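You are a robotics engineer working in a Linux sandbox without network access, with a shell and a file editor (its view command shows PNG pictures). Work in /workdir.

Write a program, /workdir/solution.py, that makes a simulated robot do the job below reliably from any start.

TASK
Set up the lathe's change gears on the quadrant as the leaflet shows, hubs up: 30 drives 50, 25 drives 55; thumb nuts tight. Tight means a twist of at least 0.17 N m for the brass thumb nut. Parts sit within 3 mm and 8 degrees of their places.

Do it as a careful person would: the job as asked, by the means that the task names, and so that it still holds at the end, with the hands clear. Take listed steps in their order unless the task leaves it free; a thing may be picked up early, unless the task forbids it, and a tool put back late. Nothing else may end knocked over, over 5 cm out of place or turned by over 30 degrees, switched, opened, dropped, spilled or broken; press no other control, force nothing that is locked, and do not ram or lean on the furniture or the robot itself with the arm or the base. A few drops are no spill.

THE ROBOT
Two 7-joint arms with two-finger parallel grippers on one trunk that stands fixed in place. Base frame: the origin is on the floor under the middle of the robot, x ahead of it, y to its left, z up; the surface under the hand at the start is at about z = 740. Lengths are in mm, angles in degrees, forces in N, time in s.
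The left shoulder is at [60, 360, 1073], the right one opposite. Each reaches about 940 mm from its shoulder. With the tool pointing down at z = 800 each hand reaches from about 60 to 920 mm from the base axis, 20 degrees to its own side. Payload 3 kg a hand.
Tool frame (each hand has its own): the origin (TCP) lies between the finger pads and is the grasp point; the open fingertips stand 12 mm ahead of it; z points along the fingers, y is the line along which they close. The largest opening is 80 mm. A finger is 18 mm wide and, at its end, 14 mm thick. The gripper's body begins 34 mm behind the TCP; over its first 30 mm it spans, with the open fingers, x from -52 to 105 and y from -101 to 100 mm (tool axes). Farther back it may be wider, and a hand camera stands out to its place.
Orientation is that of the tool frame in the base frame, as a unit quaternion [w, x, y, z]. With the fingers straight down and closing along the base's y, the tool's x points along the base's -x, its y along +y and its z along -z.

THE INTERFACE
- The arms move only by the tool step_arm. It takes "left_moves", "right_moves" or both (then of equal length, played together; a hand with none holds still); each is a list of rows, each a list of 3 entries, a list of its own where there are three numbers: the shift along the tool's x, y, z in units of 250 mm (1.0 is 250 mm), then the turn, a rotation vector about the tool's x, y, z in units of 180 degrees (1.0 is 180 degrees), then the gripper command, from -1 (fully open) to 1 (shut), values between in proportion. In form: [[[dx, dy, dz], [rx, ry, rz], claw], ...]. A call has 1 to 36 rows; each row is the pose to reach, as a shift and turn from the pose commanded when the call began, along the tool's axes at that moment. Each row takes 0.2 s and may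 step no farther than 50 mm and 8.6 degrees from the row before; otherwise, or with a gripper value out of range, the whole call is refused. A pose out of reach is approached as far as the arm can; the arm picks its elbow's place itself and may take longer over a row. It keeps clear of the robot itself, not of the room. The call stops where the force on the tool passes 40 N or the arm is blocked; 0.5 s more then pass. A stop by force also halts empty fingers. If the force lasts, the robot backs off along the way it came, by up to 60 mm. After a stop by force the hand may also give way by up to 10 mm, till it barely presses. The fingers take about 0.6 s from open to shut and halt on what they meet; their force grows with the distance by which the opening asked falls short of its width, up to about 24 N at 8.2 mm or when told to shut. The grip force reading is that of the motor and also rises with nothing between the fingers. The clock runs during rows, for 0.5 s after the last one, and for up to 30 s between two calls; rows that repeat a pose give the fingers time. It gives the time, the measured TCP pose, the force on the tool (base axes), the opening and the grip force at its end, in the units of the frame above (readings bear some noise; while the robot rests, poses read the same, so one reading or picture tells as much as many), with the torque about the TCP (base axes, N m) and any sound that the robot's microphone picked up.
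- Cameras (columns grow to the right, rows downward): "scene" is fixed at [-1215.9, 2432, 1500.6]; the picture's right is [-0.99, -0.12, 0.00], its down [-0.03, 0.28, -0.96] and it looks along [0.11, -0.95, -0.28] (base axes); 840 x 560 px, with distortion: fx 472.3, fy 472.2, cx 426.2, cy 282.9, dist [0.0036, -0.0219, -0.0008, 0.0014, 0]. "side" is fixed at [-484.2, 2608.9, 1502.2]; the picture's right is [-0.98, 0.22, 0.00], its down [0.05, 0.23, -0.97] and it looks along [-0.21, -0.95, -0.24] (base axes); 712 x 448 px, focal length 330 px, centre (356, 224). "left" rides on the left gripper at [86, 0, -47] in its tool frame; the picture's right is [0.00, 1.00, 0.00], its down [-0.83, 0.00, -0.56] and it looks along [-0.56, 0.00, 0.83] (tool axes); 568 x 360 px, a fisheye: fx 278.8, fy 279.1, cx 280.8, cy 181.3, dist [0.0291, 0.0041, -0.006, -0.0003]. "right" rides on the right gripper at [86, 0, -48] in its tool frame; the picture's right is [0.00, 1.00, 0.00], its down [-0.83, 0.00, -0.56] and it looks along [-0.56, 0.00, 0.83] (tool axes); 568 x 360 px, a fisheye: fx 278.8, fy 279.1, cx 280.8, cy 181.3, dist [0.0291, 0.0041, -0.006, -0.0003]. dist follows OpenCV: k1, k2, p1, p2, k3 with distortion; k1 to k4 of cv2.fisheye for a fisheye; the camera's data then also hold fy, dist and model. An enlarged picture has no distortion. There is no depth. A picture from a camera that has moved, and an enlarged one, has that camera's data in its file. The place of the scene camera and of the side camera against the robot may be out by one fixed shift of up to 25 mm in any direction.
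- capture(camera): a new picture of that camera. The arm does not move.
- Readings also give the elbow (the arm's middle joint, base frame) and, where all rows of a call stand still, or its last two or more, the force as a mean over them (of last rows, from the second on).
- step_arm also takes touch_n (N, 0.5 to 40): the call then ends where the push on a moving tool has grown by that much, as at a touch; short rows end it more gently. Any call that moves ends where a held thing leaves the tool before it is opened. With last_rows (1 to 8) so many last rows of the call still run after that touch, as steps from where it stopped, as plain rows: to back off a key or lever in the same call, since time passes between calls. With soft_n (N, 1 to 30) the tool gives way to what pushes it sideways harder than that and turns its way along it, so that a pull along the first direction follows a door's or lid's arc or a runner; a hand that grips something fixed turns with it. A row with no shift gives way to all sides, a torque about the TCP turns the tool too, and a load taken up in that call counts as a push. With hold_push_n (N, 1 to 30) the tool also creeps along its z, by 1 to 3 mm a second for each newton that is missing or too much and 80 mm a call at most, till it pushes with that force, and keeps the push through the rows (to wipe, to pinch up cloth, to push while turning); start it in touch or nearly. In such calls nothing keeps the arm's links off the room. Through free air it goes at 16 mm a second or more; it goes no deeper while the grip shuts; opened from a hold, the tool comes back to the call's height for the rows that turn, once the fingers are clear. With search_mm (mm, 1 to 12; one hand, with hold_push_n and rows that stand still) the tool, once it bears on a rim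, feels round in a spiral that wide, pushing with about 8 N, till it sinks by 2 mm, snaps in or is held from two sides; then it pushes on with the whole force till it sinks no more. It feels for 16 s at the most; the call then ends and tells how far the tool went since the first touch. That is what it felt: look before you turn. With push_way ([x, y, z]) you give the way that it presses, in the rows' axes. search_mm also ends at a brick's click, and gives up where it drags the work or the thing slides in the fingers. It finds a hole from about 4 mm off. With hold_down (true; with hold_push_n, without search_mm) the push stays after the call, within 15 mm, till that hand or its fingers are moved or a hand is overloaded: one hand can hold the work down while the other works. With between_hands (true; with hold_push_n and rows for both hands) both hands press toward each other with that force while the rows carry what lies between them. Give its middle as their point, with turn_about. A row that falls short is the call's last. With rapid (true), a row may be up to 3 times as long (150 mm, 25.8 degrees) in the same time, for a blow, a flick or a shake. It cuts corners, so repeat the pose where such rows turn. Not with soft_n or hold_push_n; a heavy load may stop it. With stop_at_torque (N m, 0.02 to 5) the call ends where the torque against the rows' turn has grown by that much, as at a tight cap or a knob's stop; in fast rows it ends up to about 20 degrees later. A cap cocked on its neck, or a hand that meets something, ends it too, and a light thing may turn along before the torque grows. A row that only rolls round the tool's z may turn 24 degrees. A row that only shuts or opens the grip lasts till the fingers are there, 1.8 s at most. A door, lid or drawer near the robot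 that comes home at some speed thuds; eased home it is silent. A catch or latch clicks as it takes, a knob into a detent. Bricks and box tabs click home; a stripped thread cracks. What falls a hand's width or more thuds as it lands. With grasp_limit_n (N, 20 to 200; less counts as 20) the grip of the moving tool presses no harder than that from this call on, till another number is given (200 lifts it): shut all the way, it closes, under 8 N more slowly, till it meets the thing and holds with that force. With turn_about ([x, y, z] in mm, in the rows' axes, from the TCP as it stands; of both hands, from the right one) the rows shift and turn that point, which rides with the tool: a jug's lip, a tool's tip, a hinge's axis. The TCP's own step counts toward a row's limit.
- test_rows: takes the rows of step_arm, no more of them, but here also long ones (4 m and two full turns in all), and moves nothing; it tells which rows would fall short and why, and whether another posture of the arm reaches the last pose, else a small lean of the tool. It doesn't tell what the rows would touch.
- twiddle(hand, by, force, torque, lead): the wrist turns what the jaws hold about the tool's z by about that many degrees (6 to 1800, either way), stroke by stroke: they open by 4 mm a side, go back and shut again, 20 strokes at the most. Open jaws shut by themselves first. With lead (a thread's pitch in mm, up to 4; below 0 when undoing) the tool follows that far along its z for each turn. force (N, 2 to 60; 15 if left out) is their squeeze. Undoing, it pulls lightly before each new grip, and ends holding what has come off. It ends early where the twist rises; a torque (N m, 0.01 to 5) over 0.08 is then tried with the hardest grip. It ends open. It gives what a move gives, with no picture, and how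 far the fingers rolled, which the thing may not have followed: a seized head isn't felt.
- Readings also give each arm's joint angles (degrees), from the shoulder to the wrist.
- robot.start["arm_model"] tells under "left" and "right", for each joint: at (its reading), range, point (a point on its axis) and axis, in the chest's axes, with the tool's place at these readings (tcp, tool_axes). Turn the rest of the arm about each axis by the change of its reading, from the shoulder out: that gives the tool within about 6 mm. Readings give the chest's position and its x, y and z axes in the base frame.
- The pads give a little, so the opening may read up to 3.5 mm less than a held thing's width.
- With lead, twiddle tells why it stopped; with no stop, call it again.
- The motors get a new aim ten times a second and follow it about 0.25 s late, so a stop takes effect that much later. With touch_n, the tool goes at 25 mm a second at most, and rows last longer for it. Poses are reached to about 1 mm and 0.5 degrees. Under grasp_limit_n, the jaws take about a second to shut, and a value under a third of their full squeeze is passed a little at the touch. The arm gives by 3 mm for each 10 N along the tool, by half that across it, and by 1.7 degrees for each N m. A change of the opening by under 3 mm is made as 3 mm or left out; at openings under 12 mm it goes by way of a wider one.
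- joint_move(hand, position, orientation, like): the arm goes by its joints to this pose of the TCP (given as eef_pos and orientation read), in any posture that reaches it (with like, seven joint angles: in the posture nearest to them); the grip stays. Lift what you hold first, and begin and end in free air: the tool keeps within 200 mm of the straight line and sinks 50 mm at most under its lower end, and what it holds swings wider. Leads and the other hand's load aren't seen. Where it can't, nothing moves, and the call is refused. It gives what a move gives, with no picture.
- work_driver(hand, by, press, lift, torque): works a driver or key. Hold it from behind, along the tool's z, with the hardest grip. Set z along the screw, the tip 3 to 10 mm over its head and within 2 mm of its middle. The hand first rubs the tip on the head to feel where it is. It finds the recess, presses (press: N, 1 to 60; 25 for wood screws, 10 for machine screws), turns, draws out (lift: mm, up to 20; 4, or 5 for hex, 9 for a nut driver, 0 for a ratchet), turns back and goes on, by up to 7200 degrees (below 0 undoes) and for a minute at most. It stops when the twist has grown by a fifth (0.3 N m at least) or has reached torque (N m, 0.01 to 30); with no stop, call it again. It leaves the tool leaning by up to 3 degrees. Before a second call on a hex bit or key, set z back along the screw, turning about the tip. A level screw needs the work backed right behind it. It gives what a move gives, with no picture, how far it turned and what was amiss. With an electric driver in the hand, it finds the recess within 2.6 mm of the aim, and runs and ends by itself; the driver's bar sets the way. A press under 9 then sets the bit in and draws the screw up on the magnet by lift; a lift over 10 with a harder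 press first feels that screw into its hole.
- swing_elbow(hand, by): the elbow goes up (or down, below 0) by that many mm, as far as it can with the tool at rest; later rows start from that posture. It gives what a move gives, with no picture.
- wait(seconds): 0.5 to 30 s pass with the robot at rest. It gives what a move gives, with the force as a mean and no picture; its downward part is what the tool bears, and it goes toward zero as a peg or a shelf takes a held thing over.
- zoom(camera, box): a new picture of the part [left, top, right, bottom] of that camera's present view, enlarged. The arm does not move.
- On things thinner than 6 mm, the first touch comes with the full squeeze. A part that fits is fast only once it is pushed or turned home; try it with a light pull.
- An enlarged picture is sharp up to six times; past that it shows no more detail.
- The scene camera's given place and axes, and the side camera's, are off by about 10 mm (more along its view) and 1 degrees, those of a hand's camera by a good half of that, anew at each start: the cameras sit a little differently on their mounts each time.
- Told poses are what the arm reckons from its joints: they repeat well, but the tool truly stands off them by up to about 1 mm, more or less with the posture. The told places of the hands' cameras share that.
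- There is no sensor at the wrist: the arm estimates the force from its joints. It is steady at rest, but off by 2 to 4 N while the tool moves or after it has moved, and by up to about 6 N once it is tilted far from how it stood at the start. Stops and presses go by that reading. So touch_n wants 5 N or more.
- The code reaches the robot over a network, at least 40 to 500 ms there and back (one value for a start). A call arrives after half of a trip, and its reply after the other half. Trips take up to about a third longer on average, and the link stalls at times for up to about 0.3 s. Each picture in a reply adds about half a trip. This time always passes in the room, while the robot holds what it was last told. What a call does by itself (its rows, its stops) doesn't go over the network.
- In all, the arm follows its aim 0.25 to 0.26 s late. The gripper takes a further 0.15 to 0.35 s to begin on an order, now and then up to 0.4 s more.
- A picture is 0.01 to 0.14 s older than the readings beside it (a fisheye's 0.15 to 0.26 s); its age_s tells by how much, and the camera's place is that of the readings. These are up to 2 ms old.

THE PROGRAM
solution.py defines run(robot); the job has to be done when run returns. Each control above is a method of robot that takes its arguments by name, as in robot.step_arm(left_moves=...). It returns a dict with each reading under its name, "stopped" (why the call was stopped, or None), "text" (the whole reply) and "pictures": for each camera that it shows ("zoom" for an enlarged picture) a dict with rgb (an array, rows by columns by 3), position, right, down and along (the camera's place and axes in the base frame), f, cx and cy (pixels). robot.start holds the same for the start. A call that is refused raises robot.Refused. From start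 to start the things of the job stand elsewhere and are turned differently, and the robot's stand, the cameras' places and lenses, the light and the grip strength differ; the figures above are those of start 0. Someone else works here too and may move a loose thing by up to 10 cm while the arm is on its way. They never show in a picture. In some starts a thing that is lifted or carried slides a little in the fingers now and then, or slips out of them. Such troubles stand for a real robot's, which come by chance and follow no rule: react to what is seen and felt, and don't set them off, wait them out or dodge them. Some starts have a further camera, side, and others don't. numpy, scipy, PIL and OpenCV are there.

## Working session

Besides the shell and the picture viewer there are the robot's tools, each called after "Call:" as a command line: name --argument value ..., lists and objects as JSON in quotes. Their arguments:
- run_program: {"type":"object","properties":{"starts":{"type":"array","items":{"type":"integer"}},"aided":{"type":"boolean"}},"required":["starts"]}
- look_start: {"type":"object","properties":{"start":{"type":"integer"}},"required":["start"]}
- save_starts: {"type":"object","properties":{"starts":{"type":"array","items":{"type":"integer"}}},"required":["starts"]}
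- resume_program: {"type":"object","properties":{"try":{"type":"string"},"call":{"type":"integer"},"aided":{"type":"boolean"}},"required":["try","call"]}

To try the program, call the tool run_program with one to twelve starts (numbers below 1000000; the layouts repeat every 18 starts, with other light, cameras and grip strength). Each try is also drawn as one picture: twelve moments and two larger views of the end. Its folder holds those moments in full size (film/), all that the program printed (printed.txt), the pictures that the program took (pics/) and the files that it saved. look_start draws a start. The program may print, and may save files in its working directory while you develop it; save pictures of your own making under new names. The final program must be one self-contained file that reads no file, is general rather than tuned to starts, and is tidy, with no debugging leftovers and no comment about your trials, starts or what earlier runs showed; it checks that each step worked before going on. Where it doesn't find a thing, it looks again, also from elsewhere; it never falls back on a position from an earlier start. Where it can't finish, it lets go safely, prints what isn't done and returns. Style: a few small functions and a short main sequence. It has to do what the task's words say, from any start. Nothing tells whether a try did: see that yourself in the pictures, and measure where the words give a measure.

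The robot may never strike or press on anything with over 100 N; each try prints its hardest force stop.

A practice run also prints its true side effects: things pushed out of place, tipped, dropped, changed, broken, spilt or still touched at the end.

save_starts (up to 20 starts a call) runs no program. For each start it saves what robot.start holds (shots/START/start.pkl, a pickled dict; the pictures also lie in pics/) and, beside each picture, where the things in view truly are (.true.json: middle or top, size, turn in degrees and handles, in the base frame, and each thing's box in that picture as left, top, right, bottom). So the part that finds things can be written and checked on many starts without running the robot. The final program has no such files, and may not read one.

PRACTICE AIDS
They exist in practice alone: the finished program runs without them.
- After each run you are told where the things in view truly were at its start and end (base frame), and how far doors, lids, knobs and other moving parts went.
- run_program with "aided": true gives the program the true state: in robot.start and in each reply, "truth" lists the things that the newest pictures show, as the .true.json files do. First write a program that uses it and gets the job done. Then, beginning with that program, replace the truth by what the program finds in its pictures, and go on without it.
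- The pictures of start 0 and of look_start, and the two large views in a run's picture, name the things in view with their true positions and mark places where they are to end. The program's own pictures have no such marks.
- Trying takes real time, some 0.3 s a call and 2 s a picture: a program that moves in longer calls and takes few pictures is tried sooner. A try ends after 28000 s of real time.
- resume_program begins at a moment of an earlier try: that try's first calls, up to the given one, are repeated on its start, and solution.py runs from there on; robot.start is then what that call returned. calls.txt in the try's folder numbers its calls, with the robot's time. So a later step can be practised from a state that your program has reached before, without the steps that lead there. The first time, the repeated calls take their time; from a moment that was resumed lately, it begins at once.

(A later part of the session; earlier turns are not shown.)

```bash
cd /workdir && cat src/d_bench.py
```

```text
# ---------------------------------------------------------------- what lies on the bench

def sheet(xs, ys, z):
    x, y = np.meshgrid(xs, ys)
    return np.c_[x.ravel(), y.ravel(), np.full(x.size, z)]


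def fixture_points():
    """Points on the board, the pegs, the quadrant's plate and arm, and the leaflet, in the quadrant's frame."""
    along = np.linspace(*BOARD_Y, 90)
    plate = [np.linspace(-half, half, int(half / 3)) for half in PLATE]
    points = [sheet(np.linspace(*BOARD_X, 38), along, BOARD_Z), sheet(*plate, 0.0),
              sheet(np.linspace(-22, 22, 6), np.linspace(-70, 62, 16), ARM_Z)]
    points += [peg + 4 * spokes(UP, 6) for peg in PEGS]
    points += [sheet(LEAFLET_X + LEAFLET_LEAN * rise, along[::2], rise - 24) for rise in range(0, 200, 12)]
    return np.vstack(points)


class Bench:
    """The two hands, the loose parts that they have seen, and the parts on the studs (in the quadrant's frame)."""

    def __init__(self, robot):
        self.hands = [Hand(robot, "left"), Hand(robot, "right")]
        self.busy = self.hands[0]
        self.loose = []
        self.stacks = {stud: [] for stud in STUDS}
        self.cloth = np.zeros((0, 3))
        self.mishaps = []  # the hand, its place and its yaw, each time that the present step went wrong

    @property
    def quadrant(self):
        return self.hands[0].quadrant

    def make_way_for(self, hand):
        for other in self.hands:
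            if other is not hand:
                other.park()
        self.busy = hand

    def seat(self, stud):
        """The height over the quadrant's plate at which the next part on that stud will rest."""
        return COLLAR_Z + sum(part.kind.height for part in self.stacks[stud])

    def obstacles(self, ground, without=None):
        """Points on all that stands out over the ground round that place, but for one loose part."""
        fixtures = fixture_points()
        points = [fixtures[fixtures[:, 2] > self.quadrant.local(ground)[2] + 4]]
        for stud in STUDS:
            points += [[*STUDS[stud], z] + 6 * spokes(UP, 8) for z in np.linspace(COLLAR_Z, STUD_Z, 8)]
            points += [part.rims() for part in self.stacks[stud]]
        points = np.vstack([self.quadrant.place(np.vstack(points)), self.cloth,
                            *(part.rims() for part in self.loose if part is not without)])
        return points[np.linalg.norm((points - ground)[:, :2], axis=1) < 170]

    def scan(self, hand, centre, wanted=None, swing=0.0, slant=10.0, height=20.0, least=3.0):
        """Looks down on the bench round that place, and notes the parts that lie there at about that height."""
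        self.make_way_for(hand)
        hand.opening = 80.0
        hand.view(np.r_[centre[:2], BENCH_Z], 330, swing, 25 - slant, slant)
        picture = hand.look()
        grid = ground_grid(centre, (130, 250), BENCH_Z + height, 1.5)
        duster = grid[::6, ::6][cloth(picture, grid)[::6, ::6]]
        skipped = [*duster, *(hand.quadrant.stud(stud, z) for stud in STUDS for z in np.linspace(COLLAR_Z, STUD_Z, 6))]
        if not wanted:
            self.cloth = np.vstack([self.cloth, duster * [1, 1, 0] + CLOTH_Z * UP])
            skipped += [hand.quadrant.place([x, y + k * 12, 0]) for x, y in LABELS for k in range(-2, 3)]
        skipped += [part.origin for part in self.loose if part.kind == wanted or not part.fallen]
        for spot in [*odd_spots(picture, grid, 9, least)[:30], *odd_spots(picture, grid, 18, 4.0)[:10]]:
            aside = np.linalg.norm(np.cross(np.array(skipped) - spot, unit(spot - picture.origin)), axis=1)
            if aside.min() > 16 and hand.quadrant.local(spot)[0] < LEAFLET_X + 15:
                self.note(identify(hand.zoom(spot, 50), spot, wanted))
                skipped.append(spot)

    def note(self, part):
        """Takes a part that is not on a stud into the list, in place of any that it must be or has replaced."""
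        if part and all(np.linalg.norm((part.origin - self.quadrant.stud(stud))[:2]) > 10 for stud in STUDS):
            self.loose = [other for other in self.loose if np.linalg.norm(other.origin - part.origin) > 18
                          and not (part.kind.teeth and other.kind == part.kind)] + [part]

    def forget(self, part):
        self.loose = [other for other in self.loose if other is not part]

    def survey(self, wanted=None, how=()):
        for hand in self.hands:
            for x in (0, -220):
                self.scan(hand, self.quadrant.place([x, 190 * hand.side, 0]), wanted, *how)

    def known(self, kind):
        return [part for part in self.loose if part.kind == kind]

    def seek(self, kind):
        """The loose parts of that kind; where none is known, it looks again, and then from other sides."""
        for how in [(), (35, 25, 35, 1.8), (-35, 25, 15, 1.8), (0, 15, 60, 1.8)]:
            if not self.known(kind):
                self.survey(kind, how)
        if not self.known(kind):
            raise Setback(f"no {kind.name} is to be seen")
        return self.known(kind)

    def doubt(self, hand, place, yaw):
        """What speaks against this approach: mishaps there, the more so if they came of a like one."""
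        return sum(1 + 3 * (who is hand and abs(how - yaw) < 20)
                   for who, where, how in self.mishaps if np.linalg.norm((where - place)[:2]) < 50)

    def free_spot(self):
        """The clearest place on the mat before the board; both hands reach there."""
        spots = sheet(np.arange(-260, -200, 15) + self.quadrant.origin[0], np.arange(-90, 91, 15), BENCH_Z)
        others = self.obstacles(spots.mean(0))
        others = np.vstack([others, *(part.rims() for part in self.loose)])
        return spots[np.linalg.norm((spots[:, None] - others)[..., :2], axis=-1).min(1).argmax()]


# ---------------------------------------------------------------- planning a hold

JAW_ROOM = 13.0
PAD_GIVE = 1.2
LEAST_CLEARANCE = 1.0
PITCHES = (-24, 48)  # beyond these the gripper would touch the bench


def clearance(points, position, axes, opening):
    """How far the points stay from the gripper while it comes in along its fingers."""
    x, y, z = ((points - position) @ axes).T
    y, jaw = np.abs(y), opening / 2
    blocks = [(-PAD, PAD, jaw, jaw + 14, TIP), (-11, 11, jaw, jaw + 26, -7), (-22, 22, 0, 103, -34),
              (-52, 0, 0, 17, -45), (70, 114, 0, 14, -49), (0, 114, 0, 14, -60)]
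    return min(np.max([x0 - x, x - x1, y0 - y, y - y1, z - end], axis=0).min(initial=99)
               for x0, x1, y0, y1, end in blocks)


def tip_depth(axes, up=UP):
    """How far the fingertips' lowest corners are under the TCP."""
    lean = np.radians(angle_between(-axes[:, 2], up))
    return TIP * np.cos(lean) + PAD * np.sin(lean)


def grasp_point(part, axes):
    """Where the TCP goes so that the pads take the part's wall and their tips stay off what is under it."""
    if part.fallen:
        return np.r_[part.origin[:2], part.underside()[2] + 2.5 + tip_depth(axes)]
    on_peg = part.kind == WASHER and part.foot[2] > BENCH_Z + 13
    return part.origin + part.axis * (tip_depth(axes, part.axis) - part.kind.grip - 1.2 * on_peg)


def plan_pick(bench, hand, part, stud):
    """The best (merit, yaw, pitch) for this hand to take the part with, as squarely as it can; or None."""
    points = bench.obstacles(part.underside(), part)
    toward = heading(part.origin - hand.shoulder)
    axis = part.axis if abs(part.axis[2]) < 0.992 else UP * np.sign(part.axis[2])
    plans = []
    for yaw in range(-120, 121, 4):
        ahead, aside, _ = axis @ attitude(yaw)
        if abs(aside) > 0.05:
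            continue
        square = (np.degrees(np.arctan2(-ahead, axis[2])) - 70) % 360 - 290
        pitches = {*range(PITCHES[0], 30, 3), np.clip(square, PITCHES[0], 30)}
        for pitch in sorted(pitches, key=lambda pitch: abs(pitch - square)):
            axes, lean = attitude(yaw, pitch), abs(pitch - square)
            position = grasp_point(part, axes)
            if (lean < 46 or part.fallen) and hand.reaches(position, yaw, pitch):
                room = clearance(points, position, axes, 2 * part.kind.radius + JAW_ROOM)
                if room > LEAST_CLEARANCE:
                    direct = lean < 1 and hand.reaches(hand.quadrant.stud(stud), toward, 0)
                    merit = min(room, 8) + 8 * direct - 0.2 * lean - 0.02 * abs(yaw - toward)
                    plans.append((merit - bench.doubt(hand, position, yaw), yaw, pitch))
                    break
    return max(plans, default=None)


def upright_pitch(held):
    """The tool's pitch at which a part held like that stands upright."""
    return (np.degrees(np.arctan2(held.axis[0], -held.axis[2])) + 90) % 360 - 90


def stance(held, spot, axes):
    """Where the TCP is when the held part, or else the fingertips, come down on that spot."""
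    underside = Body(np.zeros(3), axes).carry(held).underside()
    return spot - np.r_[underside[:2], min(underside[2], -tip_depth(axes))]


def plan_place(bench, hand, spot, pitch):
    """The yaw with which the hand best puts what it holds on that spot, or None."""
    points = bench.obstacles(spot)
    toward = heading(spot - hand.shoulder)
    plans = []
    for yaw in range(-100, 101, 4):
        axes = attitude(yaw, pitch)
        position = stance(hand.held, spot, axes)
        if hand.reaches(position, yaw, pitch):
            room = clearance(points, position, axes, 2 * hand.held.kind.radius + JAW_ROOM)
            if room > LEAST_CLEARANCE:
                plans.append((min(room, 4) - 0.02 * abs(yaw) - 0.005 * abs(yaw - toward), yaw))
    return max(plans)[1] if plans else None
```

```bash
cd /workdir && cat src/e_job.py; cat dev/log.py; cat build.sh
```

```text
# ---------------------------------------------------------------- taking and putting down

def sight_part(hand, part):
    """The part as the camera now sees it, near where it was."""
    if part.axis[2] < -0.5:
        return sight_part(hand, part.turned()).turned()
    reach = 22 if part.fallen else 10
    picture = hand.zoom(part.origin, part.kind.outer + reach + 2)
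    seen, match = find_part(picture, leanings(picture, part.origin, part.kind), reach)
    seen = count_teeth(picture, seen)
    if not seen or seen.kind != part.kind or match < SURE:
        raise Lost(f"the {part.kind.name} is no longer where it lay", part.origin)
    return seen


def straddle(hand, part, yaw, pitch):
    """Brings the open fingers down beside the part's wall."""
    axes = attitude(yaw, pitch)
    position = grasp_point(part, axes)
    hand.opening = 2 * part.kind.radius + JAW_ROOM
    hand.travel(position + axes[:, 2] * max(CRUISE_Z - position[2], 30) / axes[2, 2], yaw, pitch, 3)
    hand.move(position - 24 * axes[:, 2], yaw, pitch)
    if hand.feel_to(position, axes) > 2.5 and hand.feel_to(position, axes) > 2.5:
        raise Lost(f"the fingers met something beside the {part.kind.name}", part.origin)


def pick(bench, parts, stud):
    """Takes the handiest of these parts, with the hand that suits it best, and gives that hand."""
    kind = parts[0].kind
    options = [(plan_pick(bench, hand, part, stud) or (-np.linalg.norm(part.origin - hand.shoulder), 0, 0), hand, part)
               for part in parts for hand in bench.hands]
    (_, yaw, pitch), hand, part = max(options, key=lambda option: option[0])
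    bench.make_way_for(hand)
    hand.opening = 2 * kind.radius + JAW_ROOM
    hand.view(part.origin, 165, yaw, pitch, 33 - pitch)
    bench.forget(part)
    part = sight_part(hand, part)
    bench.note(part)
    plan = plan_pick(bench, hand, part, stud)
    if not plan:
        raise Setback(f"the {hand.name} hand does not get at the {kind.name}")
    straddle(hand, part, *plan[1:])
    bench.forget(part)
    hand.held = hand.adopt(part)
    hand.set_jaws(0.0)
    if abs(hand.width + PAD_GIVE - 2 * kind.radius) > 2.5:
        let_go(hand)
        raise Lost(f"the fingers did not close on the {kind.name}'s wall", part.origin)
    hand.rise()
    return hand


def check_hold(hand):
    """Sees how the part now sits between the fingers."""
    kind = hand.held.kind
    held = hand.carry(hand.held)
    picture = hand.zoom(held.origin, kind.outer + 7)
    sight = unit(held.origin - picture.origin)
    guesses = [replace(held, origin=held.origin + depth * sight, axes=turn(lean * hand.axes[:, 1]) @ held.axes)
               for depth in (0, -4, 4) for lean in (0, -5, 5, -10, 10, -15, 15)]
    seen, _ = find_part(picture, guesses, 8)
    if not seen:
        raise Setback(f"the {kind.name} is not to be seen in the hand")
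    hand.held = hand.adopt(read_teeth(picture, seen)[0] if kind.teeth else seen)


def bring_over(hand, foot, height, yaw, pitch):
    """Holds the part with its foot that high over the given place."""
    hand.move(foot + height * UP - attitude(yaw, pitch) @ hand.held.foot, yaw, pitch)


def let_go(hand):
    kind, hand.held = hand.held.kind, None
    hand.set_jaws(2 * kind.radius + JAW_ROOM)
    hand.rise()


def set_aside(bench, hand):
    """Puts the held part on the mat: upright if it can be tipped that far, else on its side, else on its top."""
    spot, need = bench.free_spot(), upright_pitch(hand.held)
    settled = need - (0 if need < 95 else 90 if need < 158 else 180)
    pitch = np.clip(settled, *PITCHES)
    yaw = plan_place(bench, hand, spot, pitch) or 0
    position = stance(hand.held, spot, attitude(yaw, pitch))
    hand.move(np.r_[position[:2], CRUISE_Z], yaw, 0)
    hand.move(position + 15 * UP, yaw, pitch)
    hand.feel_to(position - UP, attitude(yaw, pitch), speed=10, touch=7)
    part = Body(spot, attitude(yaw, settled)).carry(hand.held)
    bench.note(replace(part, origin=part.origin + spot - part.underside()))
    let_go(hand)


# ---------------------------------------------------------------- the work at the studs

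def mesh_turn(bench, hand, stud, axes, miss):
    """The least turn that brings the held gear's teeth over the gaps of its mate, or that part of a pitch beside."""
    if hand.held.kind not in MESHES_WITH:
        return 0.0
    mate_kind, mate_stud = MESHES_WITH[hand.held.kind]
    mate = hand.quadrant.carry(next(part for part in bench.stacks[mate_stud] if part.kind == mate_kind))
    line = heading(hand.quadrant.stud(stud) - hand.quadrant.stud(mate_stud))
    teeth = hand.held.kind.teeth
    mate_phase = (heading(mate.axes[:, 0]) - line) * mate_kind.teeth / 360
    own_phase = (heading(axes @ hand.held.axes[:, 0]) - line - 180) * teeth / 360
    return ((miss - mate_phase - own_phase) % 1 - 0.5) * 360 / teeth


def sight_quadrant(hand):
    """The quadrant as the camera sees it from here, which takes out this posture's error."""
    picture = hand.zoom(hand.quadrant.place([-25, 0, 10]), 90)
    seen, share = fit(picture, hand.quadrant, (1, 1, 0.5, 0.01, 0.01, 0.2), (2, 1.2, 0.7, 0.5))
    return seen if share > 0.4 else hand.quadrant


def lower_onto(bench, hand, stud, yaw):
    """Lowers the held part over the stud down to its seat; a nut, to the start of the thread."""
    kind = hand.held.kind
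    for miss in (0, 1 / 3, -1 / 3):
        bring_over(hand, hand.quadrant.stud(stud), 20, yaw, 0)
        quadrant = sight_quadrant(hand)
        check_hold(hand)
        pitch = upright_pitch(hand.held)
        meshed = yaw + mesh_turn(bench, hand, stud, attitude(yaw, pitch), miss)
        axes = attitude(meshed, pitch)
        bring_over(hand, quadrant.stud(stud), 4, meshed, pitch)
        above = hand.origin
        seat = quadrant.stud(stud, STUD_Z - 6 if kind == NUT else bench.seat(stud)) - axes @ hand.held.foot
        if any(hand.feel_to(seat, axes, speed=8 if kind == NUT else 20) < 3.5 for _ in range(2)):
            return
        hand.move(above)
    raise Setback(f"the {kind.name} does not go down the {stud} stud")


def put_on(bench, parts, stud):
    """Takes one of these parts to the stud, if it can be held upright there; a nut is left between the jaws."""
    kind = parts[0].kind
    hand = pick(bench, parts, stud)
    if upright_pitch(hand.held) > 45:
        raise Setback(f"the {kind.name} has to be turned up")
    check_hold(hand)
    pitch = upright_pitch(hand.held)
    yaw = plan_place(bench, hand, hand.quadrant.stud(stud, bench.seat(stud)), pitch)
    if yaw is None or abs(pitch) > (3 if kind == NUT else 15):
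        raise Setback(f"the {kind.name} needs a better hold")
    lower_onto(bench, hand, stud, yaw)
    if kind != NUT:
        let_go(hand)


def wring(hand, stud):
    """Turns the shut jaws slowly till they slip on the nut's knurl, which twists it as hard as they can."""
    hand.move(hand.quadrant.stud(stud, STUD_Z + TIP - NUT.grip + 1), 45, 0)
    hand.set_jaws(0.0)
    for _ in range(6):
        hand.play([(hand.origin, hand.axes @ turn([0, 0, angle])) for angle in np.linspace(0, 13, 36)])
    hand.set_jaws(2 * NUT.radius + JAW_ROOM)


def tighten(hand, stud):
    """Runs the nut between the jaws down its thread, and turns it till it is felt to be tight."""
    hand.held, hand.opening = None, 2 * NUT.radius + JAW_ROOM
    for _ in range(3):
        if not any(hand.twist(1100, SNUG, lead=NUT_LEAD) for _ in range(4)):
            raise NoBite(f"the {NUT.name} does not bite on the {stud} stud")
        if hand.twist(60, HARD):
            return
        wring(hand, stud)
        if any(hand.twist(by, TIGHT) for by in (40, 50, 60)):
            return
    print(f"Not sure: the fingers slip on the {stud} stud's nut before its full twist is felt.")


def inspect(bench, kind, stud):
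    """The part of that kind that is seen on the stud, on top of its stack or caught above it; or None."""
    hand = bench.busy
    expected = hand.quadrant.stud(stud, bench.seat(stud) + kind.height)
    guesses = [Part(expected + rise * UP, np.eye(3), kind) for rise in range(0, 14, 2)]
    for yaw in (0, 40 * hand.side):
        hand.view(expected, 165, yaw, 0, 35)
        picture = hand.zoom(expected + 4 * UP, kind.outer + 14)
        part = count_teeth(picture, fit_part(picture, guesses, (0.3, 0.3, 2, 0.5, 0.5, 1))[0])
        if part and part.kind == kind:
            return part
    return None


def is_home(bench, part, stud):
    return bool(part) and abs(bench.busy.quadrant.local(part.foot)[2] - bench.seat(stud) - 0.5) < 2.5


def attempt(bench, kind, stud, on_stud):
    """One try at a step of the leaflet, going on from the part that is on the stud already, if there is one."""
    if not on_stud:
        put_on(bench, bench.seek(kind), stud)
    elif on_stud.fallen or kind != NUT and not is_home(bench, on_stud, stud):
        put_on(bench, [on_stud], stud)
    elif kind == NUT:
        straddle(bench.busy, on_stud, 0, 0)
    if kind == NUT:
        tighten(bench.busy, stud)
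    part = inspect(bench, kind, stud)
    if not is_home(bench, part, stud):
        raise Lost(f"the {kind.name} is not home on the {stud} stud", bench.quadrant.stud(stud))
    bench.stacks[stud].append(bench.busy.quadrant.adopt(part))


def free_hand(bench):
    bench.busy.rise()
    if bench.busy.held:
        set_aside(bench, bench.busy)


def recover(bench, kind, stud, trouble):
    """Frees the hand, looks round for a part that has gone astray, and gives the part that is on the stud, if any.

    A nut that is down but does not bite is to go on the other way up.
    """
    print(f"Trying again: {trouble}.")
    bench.mishaps.append((bench.busy, bench.busy.origin, bench.busy.yaw))
    free_hand(bench)
    if isinstance(trouble, Lost):
        bench.scan(bench.busy, trouble.place, kind)
    if len(bench.mishaps) % 5 == 0:
        bench.survey(kind)
    part = inspect(bench, kind, stud)
    return part.turned() if isinstance(trouble, NoBite) and is_home(bench, part, stud) else part


def mount(bench, kind, stud):
    """Does one step of the leaflet, trying again where something goes wrong."""
    trouble, bench.mishaps = None, []
    for _ in range(16):
        try:
            return attempt(bench, kind, stud, trouble and recover(bench, kind, stud, trouble))
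        except Setback as setback:
            trouble = setback
    raise trouble


# ---------------------------------------------------------------- the job

def prepare(bench):
    """Finds the quadrant, sets each hand's camera right by it, and looks for the parts."""
    left, right = bench.hands
    right.move(np.array([680.0, -200.0, 900.0]), 0, 0)
    bench.make_way_for(left)
    calibrate(left, locate_quadrant(left))
    bench.make_way_for(right)
    calibrate(right, replace(left.quadrant, bare=True))
    bench.survey()


def run(robot):
    bench, to_do = Bench(robot), list(STEPS)
    try:
        prepare(bench)
        while to_do:
            mount(bench, *to_do[0])
            del to_do[0]
    except (Setback, robot.Refused) as trouble:
        print(f"Stopped: {trouble}. Not done:", ", ".join(f"{kind.name} on the {stud} stud" for kind, stud in to_do))
        with suppress(Setback, robot.Refused):
            free_hand(bench)
    with suppress(Setback, robot.Refused):
        bench.make_way_for(None)


import pickle, time, copy, functools
np.set_printoptions(suppress=True,precision=2,linewidth=220)
_G=globals(); _S={'n':0,'robot':None,'pics':0,'t':0}
import builtins
def _p(*a): builtins.print(f"[{_S['n']} {_S['t']:.0f}s]",*a,file=open('log.txt','a'),flush=True)
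def print(*a): builtins.print(*a); builtins.print(*a,file=open('log.txt','a'),flush=True)
def _pk(p,tag,extra=None):
    q=copy.copy(p); q.image=p.image.astype(np.uint8); _S['pics']+=1
    pickle.dump((q.__dict__,extra),open(f"p{_S['n']:03d}_{tag}.pkl",'wb'))
def _pp(x): return None if x is None else f"{x.kind.name} {x.origin} ax {x.axis} ph {heading(x.axes[:,0]):.1f}"
def _wrap(name,after,owner=None):
    f=getattr(owner,name) if owner else _G[name]
    @functools.wraps(f)
    def g(*a,**k):
        r=f(*a,**k); after(r,*a,**k); return r
    if owner: setattr(owner,name,g)
    else: _G[name]=g
class _R:
    def __init__(s,r): s._r=r; s.start=r.start; s.Refused=r.Refused
    def __getattr__(s,n):
        f=getattr(s._r,n)
        def g(**k):
            o=f(**k); _S['n']+=1; _S['t']=o.get('time_s',_S['t']); _S['o']=o
            if 'right_elbow' in o: open('elbow.txt','a').write(f"{_S['n']} {n} {o['right_eef_pos']} {o['right_elbow']} {o['right_joint angles']} {o['left_eef_pos']} {o['left_elbow']} {o['left_joint angles']}\n")
            x=[l for l in o['text'].split('\n') if 'heard' in l or 'leant' in l or 'reach' in l]
            if n=='swing_elbow': x=[l for l in x if 'reach' not in l]
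            if o.get('stopped') or x or n=='twiddle':
                h='left' if 'left_moves' in k or k.get('hand')=='left' else 'right'
                _p('   *',n,h,o[h+'_eef_pos'],o[h+'_ft_force'],o[h+'_gripper_width'],(o.get('stopped') or '')[:90],x,*([k,o.get('fingers rolled')] if n=='twiddle' else []))
            return o
        return g
_wrap('calibrate',lambda r,h,g:_p('cal',h.name,h.quadrant.origin,round(heading(h.quadrant.axes[:,0]),2)))
_last={}
def _fp(r,p,gs,reach=None):
    _last['share']=r[1]; _last['pic']=p; _last['g']=gs
    if not _last.get('ident'):
        _pk(p,'fit',([(g.origin,g.axes) for g in gs],gs[0].kind.name,reach,r[0] and (r[0].origin,r[0].axes))); _p('  fit',_pp(r[0]),round(r[1],2))
_wrap('fit_part',_fp)
_id=identify
def identify(p,spot,*a):
    _last['ident']=True; r=_id(p,spot,*a); _last['ident']=False
    _pk(p,'id',(spot,r and (r.origin,r.axes,r.kind.name)))
    _p('  id',spot,_pp(r)); return r
_wrap('pick',lambda h,*a:_p('picked',h.name,'yaw',round(h.yaw),'pitch',round(h.pitch),'w',h.width,_pp(h.held)))
_wrap('check_hold',lambda r,h:_p('hold',_pp(h.held),'w',h.width))
_wrap('plan_place',lambda r,*a:_p('plan_place',r))
_wrap('wring',lambda r,h,s:_p('wring',h.origin))
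_wrap('sight_quadrant',lambda r,h:_p('sight',r.origin-h.quadrant.origin,round(heading(r.axes[:,0])-heading(h.quadrant.axes[:,0]),2)))
_wrap('feel_to',lambda r,h,pos,*a,**k:_p('feel',round(r,1),pos,'off',h.origin-pos,'F',_S['o'][h.name+'_ft_force']),Hand)
_wrap('inspect',lambda r,b,k,s:_p('INSPECT',s,k.name,r and b.busy.quadrant.adopt(r).foot-[*STUDS[s],b.seat(s)]))
_mount=mount
def mount(bench,kind,stud):
    hs=[{k:v for k,v in h.__dict__.items() if k not in('robot','quadrant','held')} for h in bench.hands]
    P=lambda x:(x.origin,x.axes,x.kind.name)
    pickle.dump((hs,[(h.quadrant.origin,h.quadrant.axes) for h in bench.hands],[P(x) for x in bench.loose],{k:[P(x) for x in v] for k,v in bench.stacks.items()},bench.cloth),open(f"state{_S['n']:03d}.pkl",'wb'))
    _p('== STEP',kind.name,stud)
    return _mount(bench,kind,stud)
def _restore(robot,blob):
    import base64,zlib
    hs,qs,loose,stacks,cl=pickle.loads(zlib.decompress(base64.b64decode(blob)))
    K={k.name:k for k in (*GEARS.values(),SPACER,WASHER,NUT)}; P=lambda t:Part(t[0],t[1],K[t[2]])
    b=Bench.__new__(Bench); b.hands=[]
    for d,q in zip(hs,qs):
        h=Hand.__new__(Hand); h.__dict__.update(d); h.robot=robot; h.held=None; h.quadrant=Quadrant(*q,False); h.read(robot.start); b.hands.append(h)
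    b.busy=b.hands[0]; b.loose=[P(t) for t in loose]; b.stacks={k:[P(t) for t in v] for k,v in stacks.items()}; b.cloth=cl
    return b
def work(bench):
    try:
        for kind, stud in STEPS[sum(map(len, bench.stacks.values())):]:
            mount(bench, kind, stud)
    except Setback as trouble:
        print('Stopped',trouble)
    bench.make_way_for(None)
_wrap('set_aside',lambda r,b,h:_p('aside',round(h.yaw),round(h.pitch),_pp(b.loose[-1])))
_run=run
def run(robot):
    _run(_R(robot)); _p('END cpu',round(time.process_time()))
#!/bin/bash
cd /workdir; cat src/*.py > core.py; cat core.py $1 > solution.py; python3 -c "import ast;ast.parse(open('solution.py').read())"
```

```bash
cd /workdir && cat src/b_vision.py
```

```text
# ---------------------------------------------------------------- pictures and edges

class Picture:
    """A picture that is read at points in space, whatever its lens."""

    def __init__(self, raw, origin, axes):
        self.image = raw["rgb"].astype(np.float32)
        self.origin, self.axes = origin, axes
        self.focal = np.array([raw["f"], raw.get("fy", raw["f"])])
        self.centre = np.array([raw["cx"], raw["cy"]])
        self.fisheye = raw["dist"] if raw.get("model") == "fisheye" else None

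    def project(self, points):
        local = (points - self.origin) @ self.axes
        if self.fisheye is None:
            return self.centre + self.focal * local[..., :2] / np.maximum(local[..., 2:], 1e-3)
        side = np.linalg.norm(local[..., :2], axis=-1, keepdims=True) + 1e-9
        theta = np.arctan2(side, local[..., 2:])
        bent = theta * (1 + sum(k * theta ** (2 * i + 2) for i, k in enumerate(self.fisheye)))
        return self.centre + self.focal * local[..., :2] * bent / side

    def shows(self, points):
        pixels = self.project(points)
        inside = np.all((pixels > 2) & (pixels < np.array(self.image.shape[1::-1]) - 3), axis=-1)
        if self.fisheye is not None:
            inside &= unit(points - self.origin) @ self.axes[:, 2] > 0.53
        return inside

    def grain(self, point):
        """The size of a pixel at that point."""
        local = (point - self.origin) @ self.axes
        return (local[2] if self.fisheye is None else np.linalg.norm(local)) / self.focal[0]

    def colours(self, grid, blur=0.7):
        pixels = self.project(grid).astype(np.float32)
        image = cv2.GaussianBlur(self.image, (0, 0), blur)
        return cv2.remap(image, pixels[..., 0], pixels[..., 1], cv2.INTER_CUBIC,
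                         borderMode=cv2.BORDER_REPLICATE).clip(0, 255)


def sweep(picture, things, reach, cell):
    """Slides each thing across the line of sight; gives them where they match the edges best, the best first."""
    centre = things[0].origin
    sight = unit(centre - picture.origin)
    plane = np.array(across(sight))
    depth = np.linalg.norm(centre - picture.origin)

    def flat(points):
        rays = points - picture.origin
        return (rays * depth / (rays @ sight)[:, None]) @ plane.T

    outlines = [thing.outline(picture) for thing in things]
    size = int(max(np.abs(flat(points)).max() for points, _ in outlines) / cell) + 2
    margin = int(reach / cell)
    steps = np.arange(-size - margin, size + margin + 1) * cell
    grid = centre + steps[None, :, None] * plane[0] + steps[:, None, None] * plane[1]
    patch = np.sqrt(picture.colours(grid, max(0.7, 0.6 * cell / picture.grain(centre))) + 10)
    dx, dy = cv2.Sobel(patch, -1, 1, 0), cv2.Sobel(patch, -1, 0, 1)
    xx, yy, xy = (dx * dx).sum(-1), (dy * dy).sum(-1), (dx * dy).sum(-1)
    weight = picture.shows(grid) / (xx + yy + 4 * np.median(xx + yy) + 0.3)
    edges = cv2.GaussianBlur(np.dstack([(yy - xx) * weight, -2 * xy * weight]).astype(np.float32), (0, 0), 0.8)
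    matches = []
    for thing, (points, tangents) in zip(things, outlines):
        at = flat(points)
        way = unit(flat(points + 0.01 * tangents) - at)
        cells = np.rint(at / cell).astype(int) + size
        template = np.zeros((2 * size + 1, 2 * size + 1, 2), np.float32)
        np.add.at(template, (cells[:, 1], cells[:, 0]),
                  np.stack([way[:, 0] ** 2 - way[:, 1] ** 2, 2 * way[:, 0] * way[:, 1]], -1))
        _, score, _, best = cv2.minMaxLoc(cv2.matchTemplate(edges, template, cv2.TM_CCORR))
        shift = (np.array(best) - margin) * cell @ plane
        matches.append((score / np.sqrt(len(points)), replace(thing, origin=thing.origin + shift)))
    return [thing for _, thing in sorted(matches, key=lambda match: -match[0])]


def find_edges(picture, points, tangents, reach):
    """The edge beside each outline point, as the normal of its plane through the camera; zero where there is none."""
    grain = picture.grain(points.mean(0))
    normals = unit(np.cross(points - picture.origin, tangents))
    count = int(max(reach / grain, 1.5) * 3) + 1
    offsets = np.arange(-count, count + 1) * grain / 3
    line = points[:, None] + offsets[None, :, None] * normals[:, None]
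    strip = np.concatenate([line + k * grain * tangents[:, None] for k in (-2, -1, 0, 1, 2)])
    profile = np.sqrt(picture.colours(strip) + 10).reshape(5, *line.shape).mean(0)
    slope = np.linalg.norm(np.gradient(profile, axis=1), axis=-1) * 3
    inner = slope[:, 1:-1]
    peaks = np.where((inner >= slope[:, :-2]) & (inner > slope[:, 2:]), inner, 0)
    best = (np.sqrt(peaks) * np.exp(-(offsets[1:-1] / offsets[-1]) ** 2)).argmax(1)
    rows = np.arange(len(points))
    found = (peaks[rows, best] > 0.12) & picture.shows(points)
    return unit(np.cross(line[rows, best + 1] - picture.origin, tangents)) * found[:, None]


def fit(picture, guess, slack, reaches):
    """Lays a thing's outline on the picture's edges; gives it with the share of the outline that lies on them.

    Its shift and turn from the guess, in its own axes, are held loosely to within the slack.
    """
    change, slack = np.zeros(6), np.array(slack, float)
    grain = picture.grain(guess.origin)
    for reach in reaches:
        thing = guess.moved(change)
        points, tangents = thing.outline(picture)
        local = thing.local(points)
        normals = find_edges(picture, points, tangents, reach)
        scale = max(reach / 4, grain / 2)

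        def gaps(trial):
            return ((guess.moved(trial).place(local) - picture.origin) * normals).sum(1)

        def misfit(trial):
            scaled = gaps(trial) / scale
            return np.r_[np.sign(scaled) * np.sqrt(np.log1p(scaled ** 2)), trial / slack]

        change = least_squares(misfit, change, x_scale=slack, max_nfev=12).x
    return guess.moved(change), np.mean(normals.any(1) & (np.abs(gaps(change)) < max(0.12, 0.8 * grain)))


def clarity(picture, thing):
    """How well the picture's shading changes across the outline rather than along it: up to 1."""
    points, tangents = thing.outline(picture)
    sight = unit(points - picture.origin)
    normals = unit(np.cross(sight, tangents))
    steps = np.array([-1.5, 0, 1.5]) * max(picture.grain(thing.origin), 0.15)
    grid = np.stack([points + a * normals + 2 * b * np.cross(normals, sight) for a in steps for b in steps])
    patch = np.sqrt(picture.colours(grid) + 10).reshape(3, 3, -1, 3)
    over = ((patch[2] - patch[0]).mean(0) ** 2).sum(-1)
    along = ((patch[:, 2] - patch[:, 0]).mean(0) ** 2).sum(-1) / 4
    return np.mean((over - along) / (over + along + 0.06) * picture.shows(points))


# ---------------------------------------------------------------- the quadrant and the parts

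SURE = 0.62  # the least match for a loose part


@dataclass(eq=False)
class Body:
    origin: np.ndarray
    axes: np.ndarray

    def place(self, local):
        return self.origin + np.asarray(local, float) @ self.axes.T

    def local(self, points):
        return (points - self.origin) @ self.axes

    def carry(self, thing):
        """A thing given in this body's frame, in the base frame."""
        return replace(thing, origin=self.place(thing.origin), axes=self.axes @ thing.axes)

    def adopt(self, thing):
        """A thing given in the base frame, in this body's frame."""
        return replace(thing, origin=self.local(thing.origin), axes=self.axes.T @ thing.axes)

    def moved(self, change):
        return replace(self, origin=self.place(change[:3]), axes=self.axes @ turn(change[3:]))

    def outline(self, picture):
        """Points on the edges that this camera should see, and the edges' directions there."""
        points, tangents = (np.vstack(column) for column in zip(*self.edges(self.local(picture.origin))))
        return self.place(points), tangents @ self.axes.T


@dataclass(eq=False)
class Quadrant(Body):
    bare: bool = True

    def levelled(self):
        return replace(self, axes=turn([0, 0, heading(self.axes[:, 0])]))

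    def stud(self, name, height=STUD_Z):
        return self.place([*STUDS[name], height])

    def edges(self, eye):
        """The labels' borders and the studs' ends; while the studs are bare, their collars too."""
        for middle in LABELS:
            for along, count in ((0, 6), (1, 20)):
                for side in (-1, 1):
                    edge = np.full((count, 2), float(side))
                    edge[:, along] = np.linspace(-0.85, 0.85, count)
                    yield np.c_[middle + edge * LABEL, np.zeros(count)], np.tile(np.eye(3)[along], (count, 1))
        for radius, height, count in [(STUD_FACE, STUD_Z, 12)] + [(COLLAR_RADIUS, COLLAR_Z, 24)] * self.bare:
            for stud in STUDS.values():
                yield [*stud, height] + radius * spokes(UP, count), np.cross(UP, spokes(UP, count))


@dataclass(eq=False)
class Part(Body):
    """Its origin is the middle of its top face, and z its axis; a gear's x points at a tooth."""
    kind: Kind

    @property
    def axis(self):
        return self.axes[:, 2]

    @property
    def foot(self):
        return self.origin - self.kind.height * self.axis

    @property
    def fallen(self):
        return self.axis[2] < 0.4

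    def turned(self):
        """The same part, with its other face taken for the top."""
        return replace(self, origin=self.foot, axes=self.axes * [1, -1, -1])

    def rims(self):
        """Points round its upper rims, and round its foot."""
        kind, out = self.kind, spokes(UP, 24)
        rings = [(kind.radius, 0), (kind.outer, kind.wall), (kind.outer, kind.height)]
        return self.place(np.vstack([radius * out - depth * UP for radius, depth in rings]))

    def underside(self):
        """The point under its middle that is as low as its lowest."""
        return np.r_[(self.origin + self.foot)[:2] / 2, self.rims()[:, 2].min()]

    def edges(self, eye):
        kind, out = self.kind, spokes(UP, 40)
        rings = [(kind.radius - kind.bevel, 0, UP), (kind.radius, kind.bevel, out + UP),
                 (kind.bore + kind.bore_bevel, 0, UP), (kind.bore, kind.bore_bevel, UP - out),
                 (kind.radius, kind.wall, out)]
        for radius, depth, normal in rings:
            points = radius * out - depth * UP
            seen = (unit(eye - points) * unit(normal)).sum(1) > 0.1
            yield points[seen], np.cross(UP, out[seen])
        count = int(kind.wall * np.linalg.norm(unit(eye)[:2]) / 1.5)
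        for side in (-1, 1):
            angle = np.arctan2(eye[1], eye[0]) + side * np.arccos(min(1, kind.radius / np.hypot(*eye[:2])))
            depths = (np.arange(count)[:, None] + 0.5) * kind.wall / max(count, 1)
            yield kind.radius * np.array([np.cos(angle), np.sin(angle), 0]) - depths * UP, np.tile(UP, (count, 1))


def fit_quadrant(picture, guess, reach, yaws=(0,)):
    """The quadrant near the guess, and the share of its outline that was seen."""
    sight = unit(guess.origin - picture.origin) @ guess.axes
    depths = (0, -5, 5, -10, 10, -15, 15) if len(yaws) == 1 and reach > 10 else (0,)
    trials = [guess.moved([*(depth * sight), 0, 0, yaw]) for yaw in yaws for depth in depths]
    return fit(picture, sweep(picture, trials, reach, 1.0)[0], (5, 5, 8, 1, 1, 2), (2.5, 2, 1.5, 1, 0.7, 0.5))


def read_teeth(picture, gear):
    """The gear turned so that its x points at a tooth, and how clearly its number of teeth shows."""
    teeth = gear.kind.teeth
    out = spokes(UP, 12 * teeth)
    radii = MODULE * (teeth / 2 + np.array([-1.9, -0.6, -0.3, 0, 0.3]))
    rings = gear.place(radii[:, None, None] * out - gear.kind.wall * UP)
    colours = np.sqrt(picture.colours(rings) + 10)
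    unlike_disc = np.tanh(np.linalg.norm(colours[1:] - colours[0], axis=-1)).mean(0)
    ripple = (unlike_disc - uniform_filter1d(unlike_disc, 12, mode="wrap")) * picture.shows(rings[-1])
    wave = -np.fft.rfft(ripple)[teeth] / len(ripple)
    return gear.moved([0, 0, 0, 0, 0, -np.angle(wave, deg=True) / teeth]), abs(wave) / (ripple.std() + 0.02)


def count_teeth(picture, part):
    """The part as the kind that its teeth show it to be, if it is a gear; None where they don't show."""
    if not part or not part.kind.teeth:
        return part
    gear, clearness = max((read_teeth(picture, replace(part, kind=kind)) for kind in GEARS.values()),
                          key=lambda reading: reading[1])
    return gear if clearness > 0.15 else None


def looks_like(picture, part):
    """Whether it has its kind's colour: washers are dark, and only bronze and brass are warm, unless a face glares."""
    kind = part.kind
    face_on = angle_between(part.axis, picture.origin - part.origin) < 75
    ring = part.place((kind.radius + kind.bore) / 2 * spokes(UP, 24) - (1 if face_on else kind.wall / 2) * UP)
    red, green, blue = np.median(picture.colours(ring[None])[0], axis=0)
    if kind == WASHER and red + green + blue > 0.88 * np.median(picture.image.sum(-1)):
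        return False
    return face_on and max(red, green) > 190 or (red > 1.45 * blue + 5) == (kind in (SPACER, NUT))


def fit_part(picture, guesses, slack):
    """The part that is seen at one of the guesses, or None; and how surely, up to 1."""
    fits = [fit(picture, guess, slack, (1.2, 0.8, 0.5, 0.3, 0.2)) for guess in guesses]
    part, match = max(((part, (share + clarity(picture, part)) / 2) for part, share in fits), key=lambda pair: pair[1])
    return (part, match) if match > 0.5 and looks_like(picture, part) else (None, 0.0)


def find_part(picture, guesses, reach):
    """As fit_part, for a part that is within that reach of a guess; the first guess is the likeliest."""
    trials = [guesses[0], *sweep(picture, guesses[:1], reach, 0.5), *sweep(picture, guesses, reach, 0.5)[:3]]
    return fit_part(picture, trials, (3, 3, 6, 8, 8, 1))


def leanings(picture, spot, kind):
    """Guesses at a part that shows its face at that spot, however it leans, or that lies there on its side."""
    eye = picture.origin - spot
    leans = [turn(tilt * way) for tilt in range(0, 55, 9) for way in spokes(UP, max(1, round(tilt / 1.6)))]
    guesses = [Part(spot, axes, kind) for axes in leans if angle_between(axes[:, 2], eye) < 70]
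    sides = [turn(90 * way) for way in spokes(UP, 48) if kind in (SPACER, NUT)]
    return guesses + [Part(spot + kind.height / 4 * axes[:, 2], axes, kind) for axes in sides if axes[:, 2] @ eye > 0]


def identify(picture, spot, wanted):
    """The part that is near that spot, or None; in doubt, it is taken for the wanted kind."""
    fits = [find_part(picture, leanings(picture, spot, kind), 10) for kind in (GEARS[40], SPACER, WASHER, NUT)]
    fits = [(count_teeth(picture, part), match + 0.05 * (part.kind == wanted)) for part, match in fits if match > SURE]
    return max((pair for pair in fits if pair[0]), key=lambda pair: pair[1], default=[None])[0]


def ground_grid(centre, half, height, cell):
    x, y = (np.arange(-h, h + cell / 2, cell) + c for c, h in zip(centre, half))
    return np.stack([*np.meshgrid(x, y, indexing="ij"), np.full((len(x), len(y)), height)], -1)


def blue_spots(picture, count=3):
    """The bluest places on the bench: where the quadrant's painted arm may be."""
    grid = ground_grid((650, 0), (350, 600), BENCH_Z + 35, 3)
    red, green, blue = np.log(picture.colours(grid, 1.0) + 10).transpose(2, 0, 1)
    tint = np.minimum(2.5 * (blue - green), blue - red)
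    tint = cv2.GaussianBlur(np.where(picture.shows(grid), tint, -0.5), (0, 0), 4)
    for _ in range(count):
        spot = grid[np.unravel_index(tint.argmax(), tint.shape)]
        yield spot
        tint[np.linalg.norm(grid - spot, axis=-1) < 90] = -1


def odd_spots(picture, grid, radius, least):
    """Spots that differ from all that lies at that radius round them, as bores and small parts do; clearest first."""
    middle, *around = (np.sqrt(picture.colours(grid + radius * way, 1.0) + 10) for way in [0, *spokes(UP, 12)])
    contrast = np.linalg.norm(around - middle, axis=-1).min(0) * picture.shows(grid)
    peaks = (contrast == maximum_filter(contrast, 15)) & (contrast > least)
    return grid[peaks][np.argsort(-contrast[peaks])]


def cloth(picture, grid):
    """Where something yellow lies that is too large for a part: the duster."""
    red, green, blue = picture.colours(grid).transpose(2, 0, 1)
    yellow = (np.minimum(red, green) > 1.9 * blue) & picture.shows(grid)
    return binary_propagation(binary_erosion(yellow, np.ones((22, 22))), mask=yellow)
```

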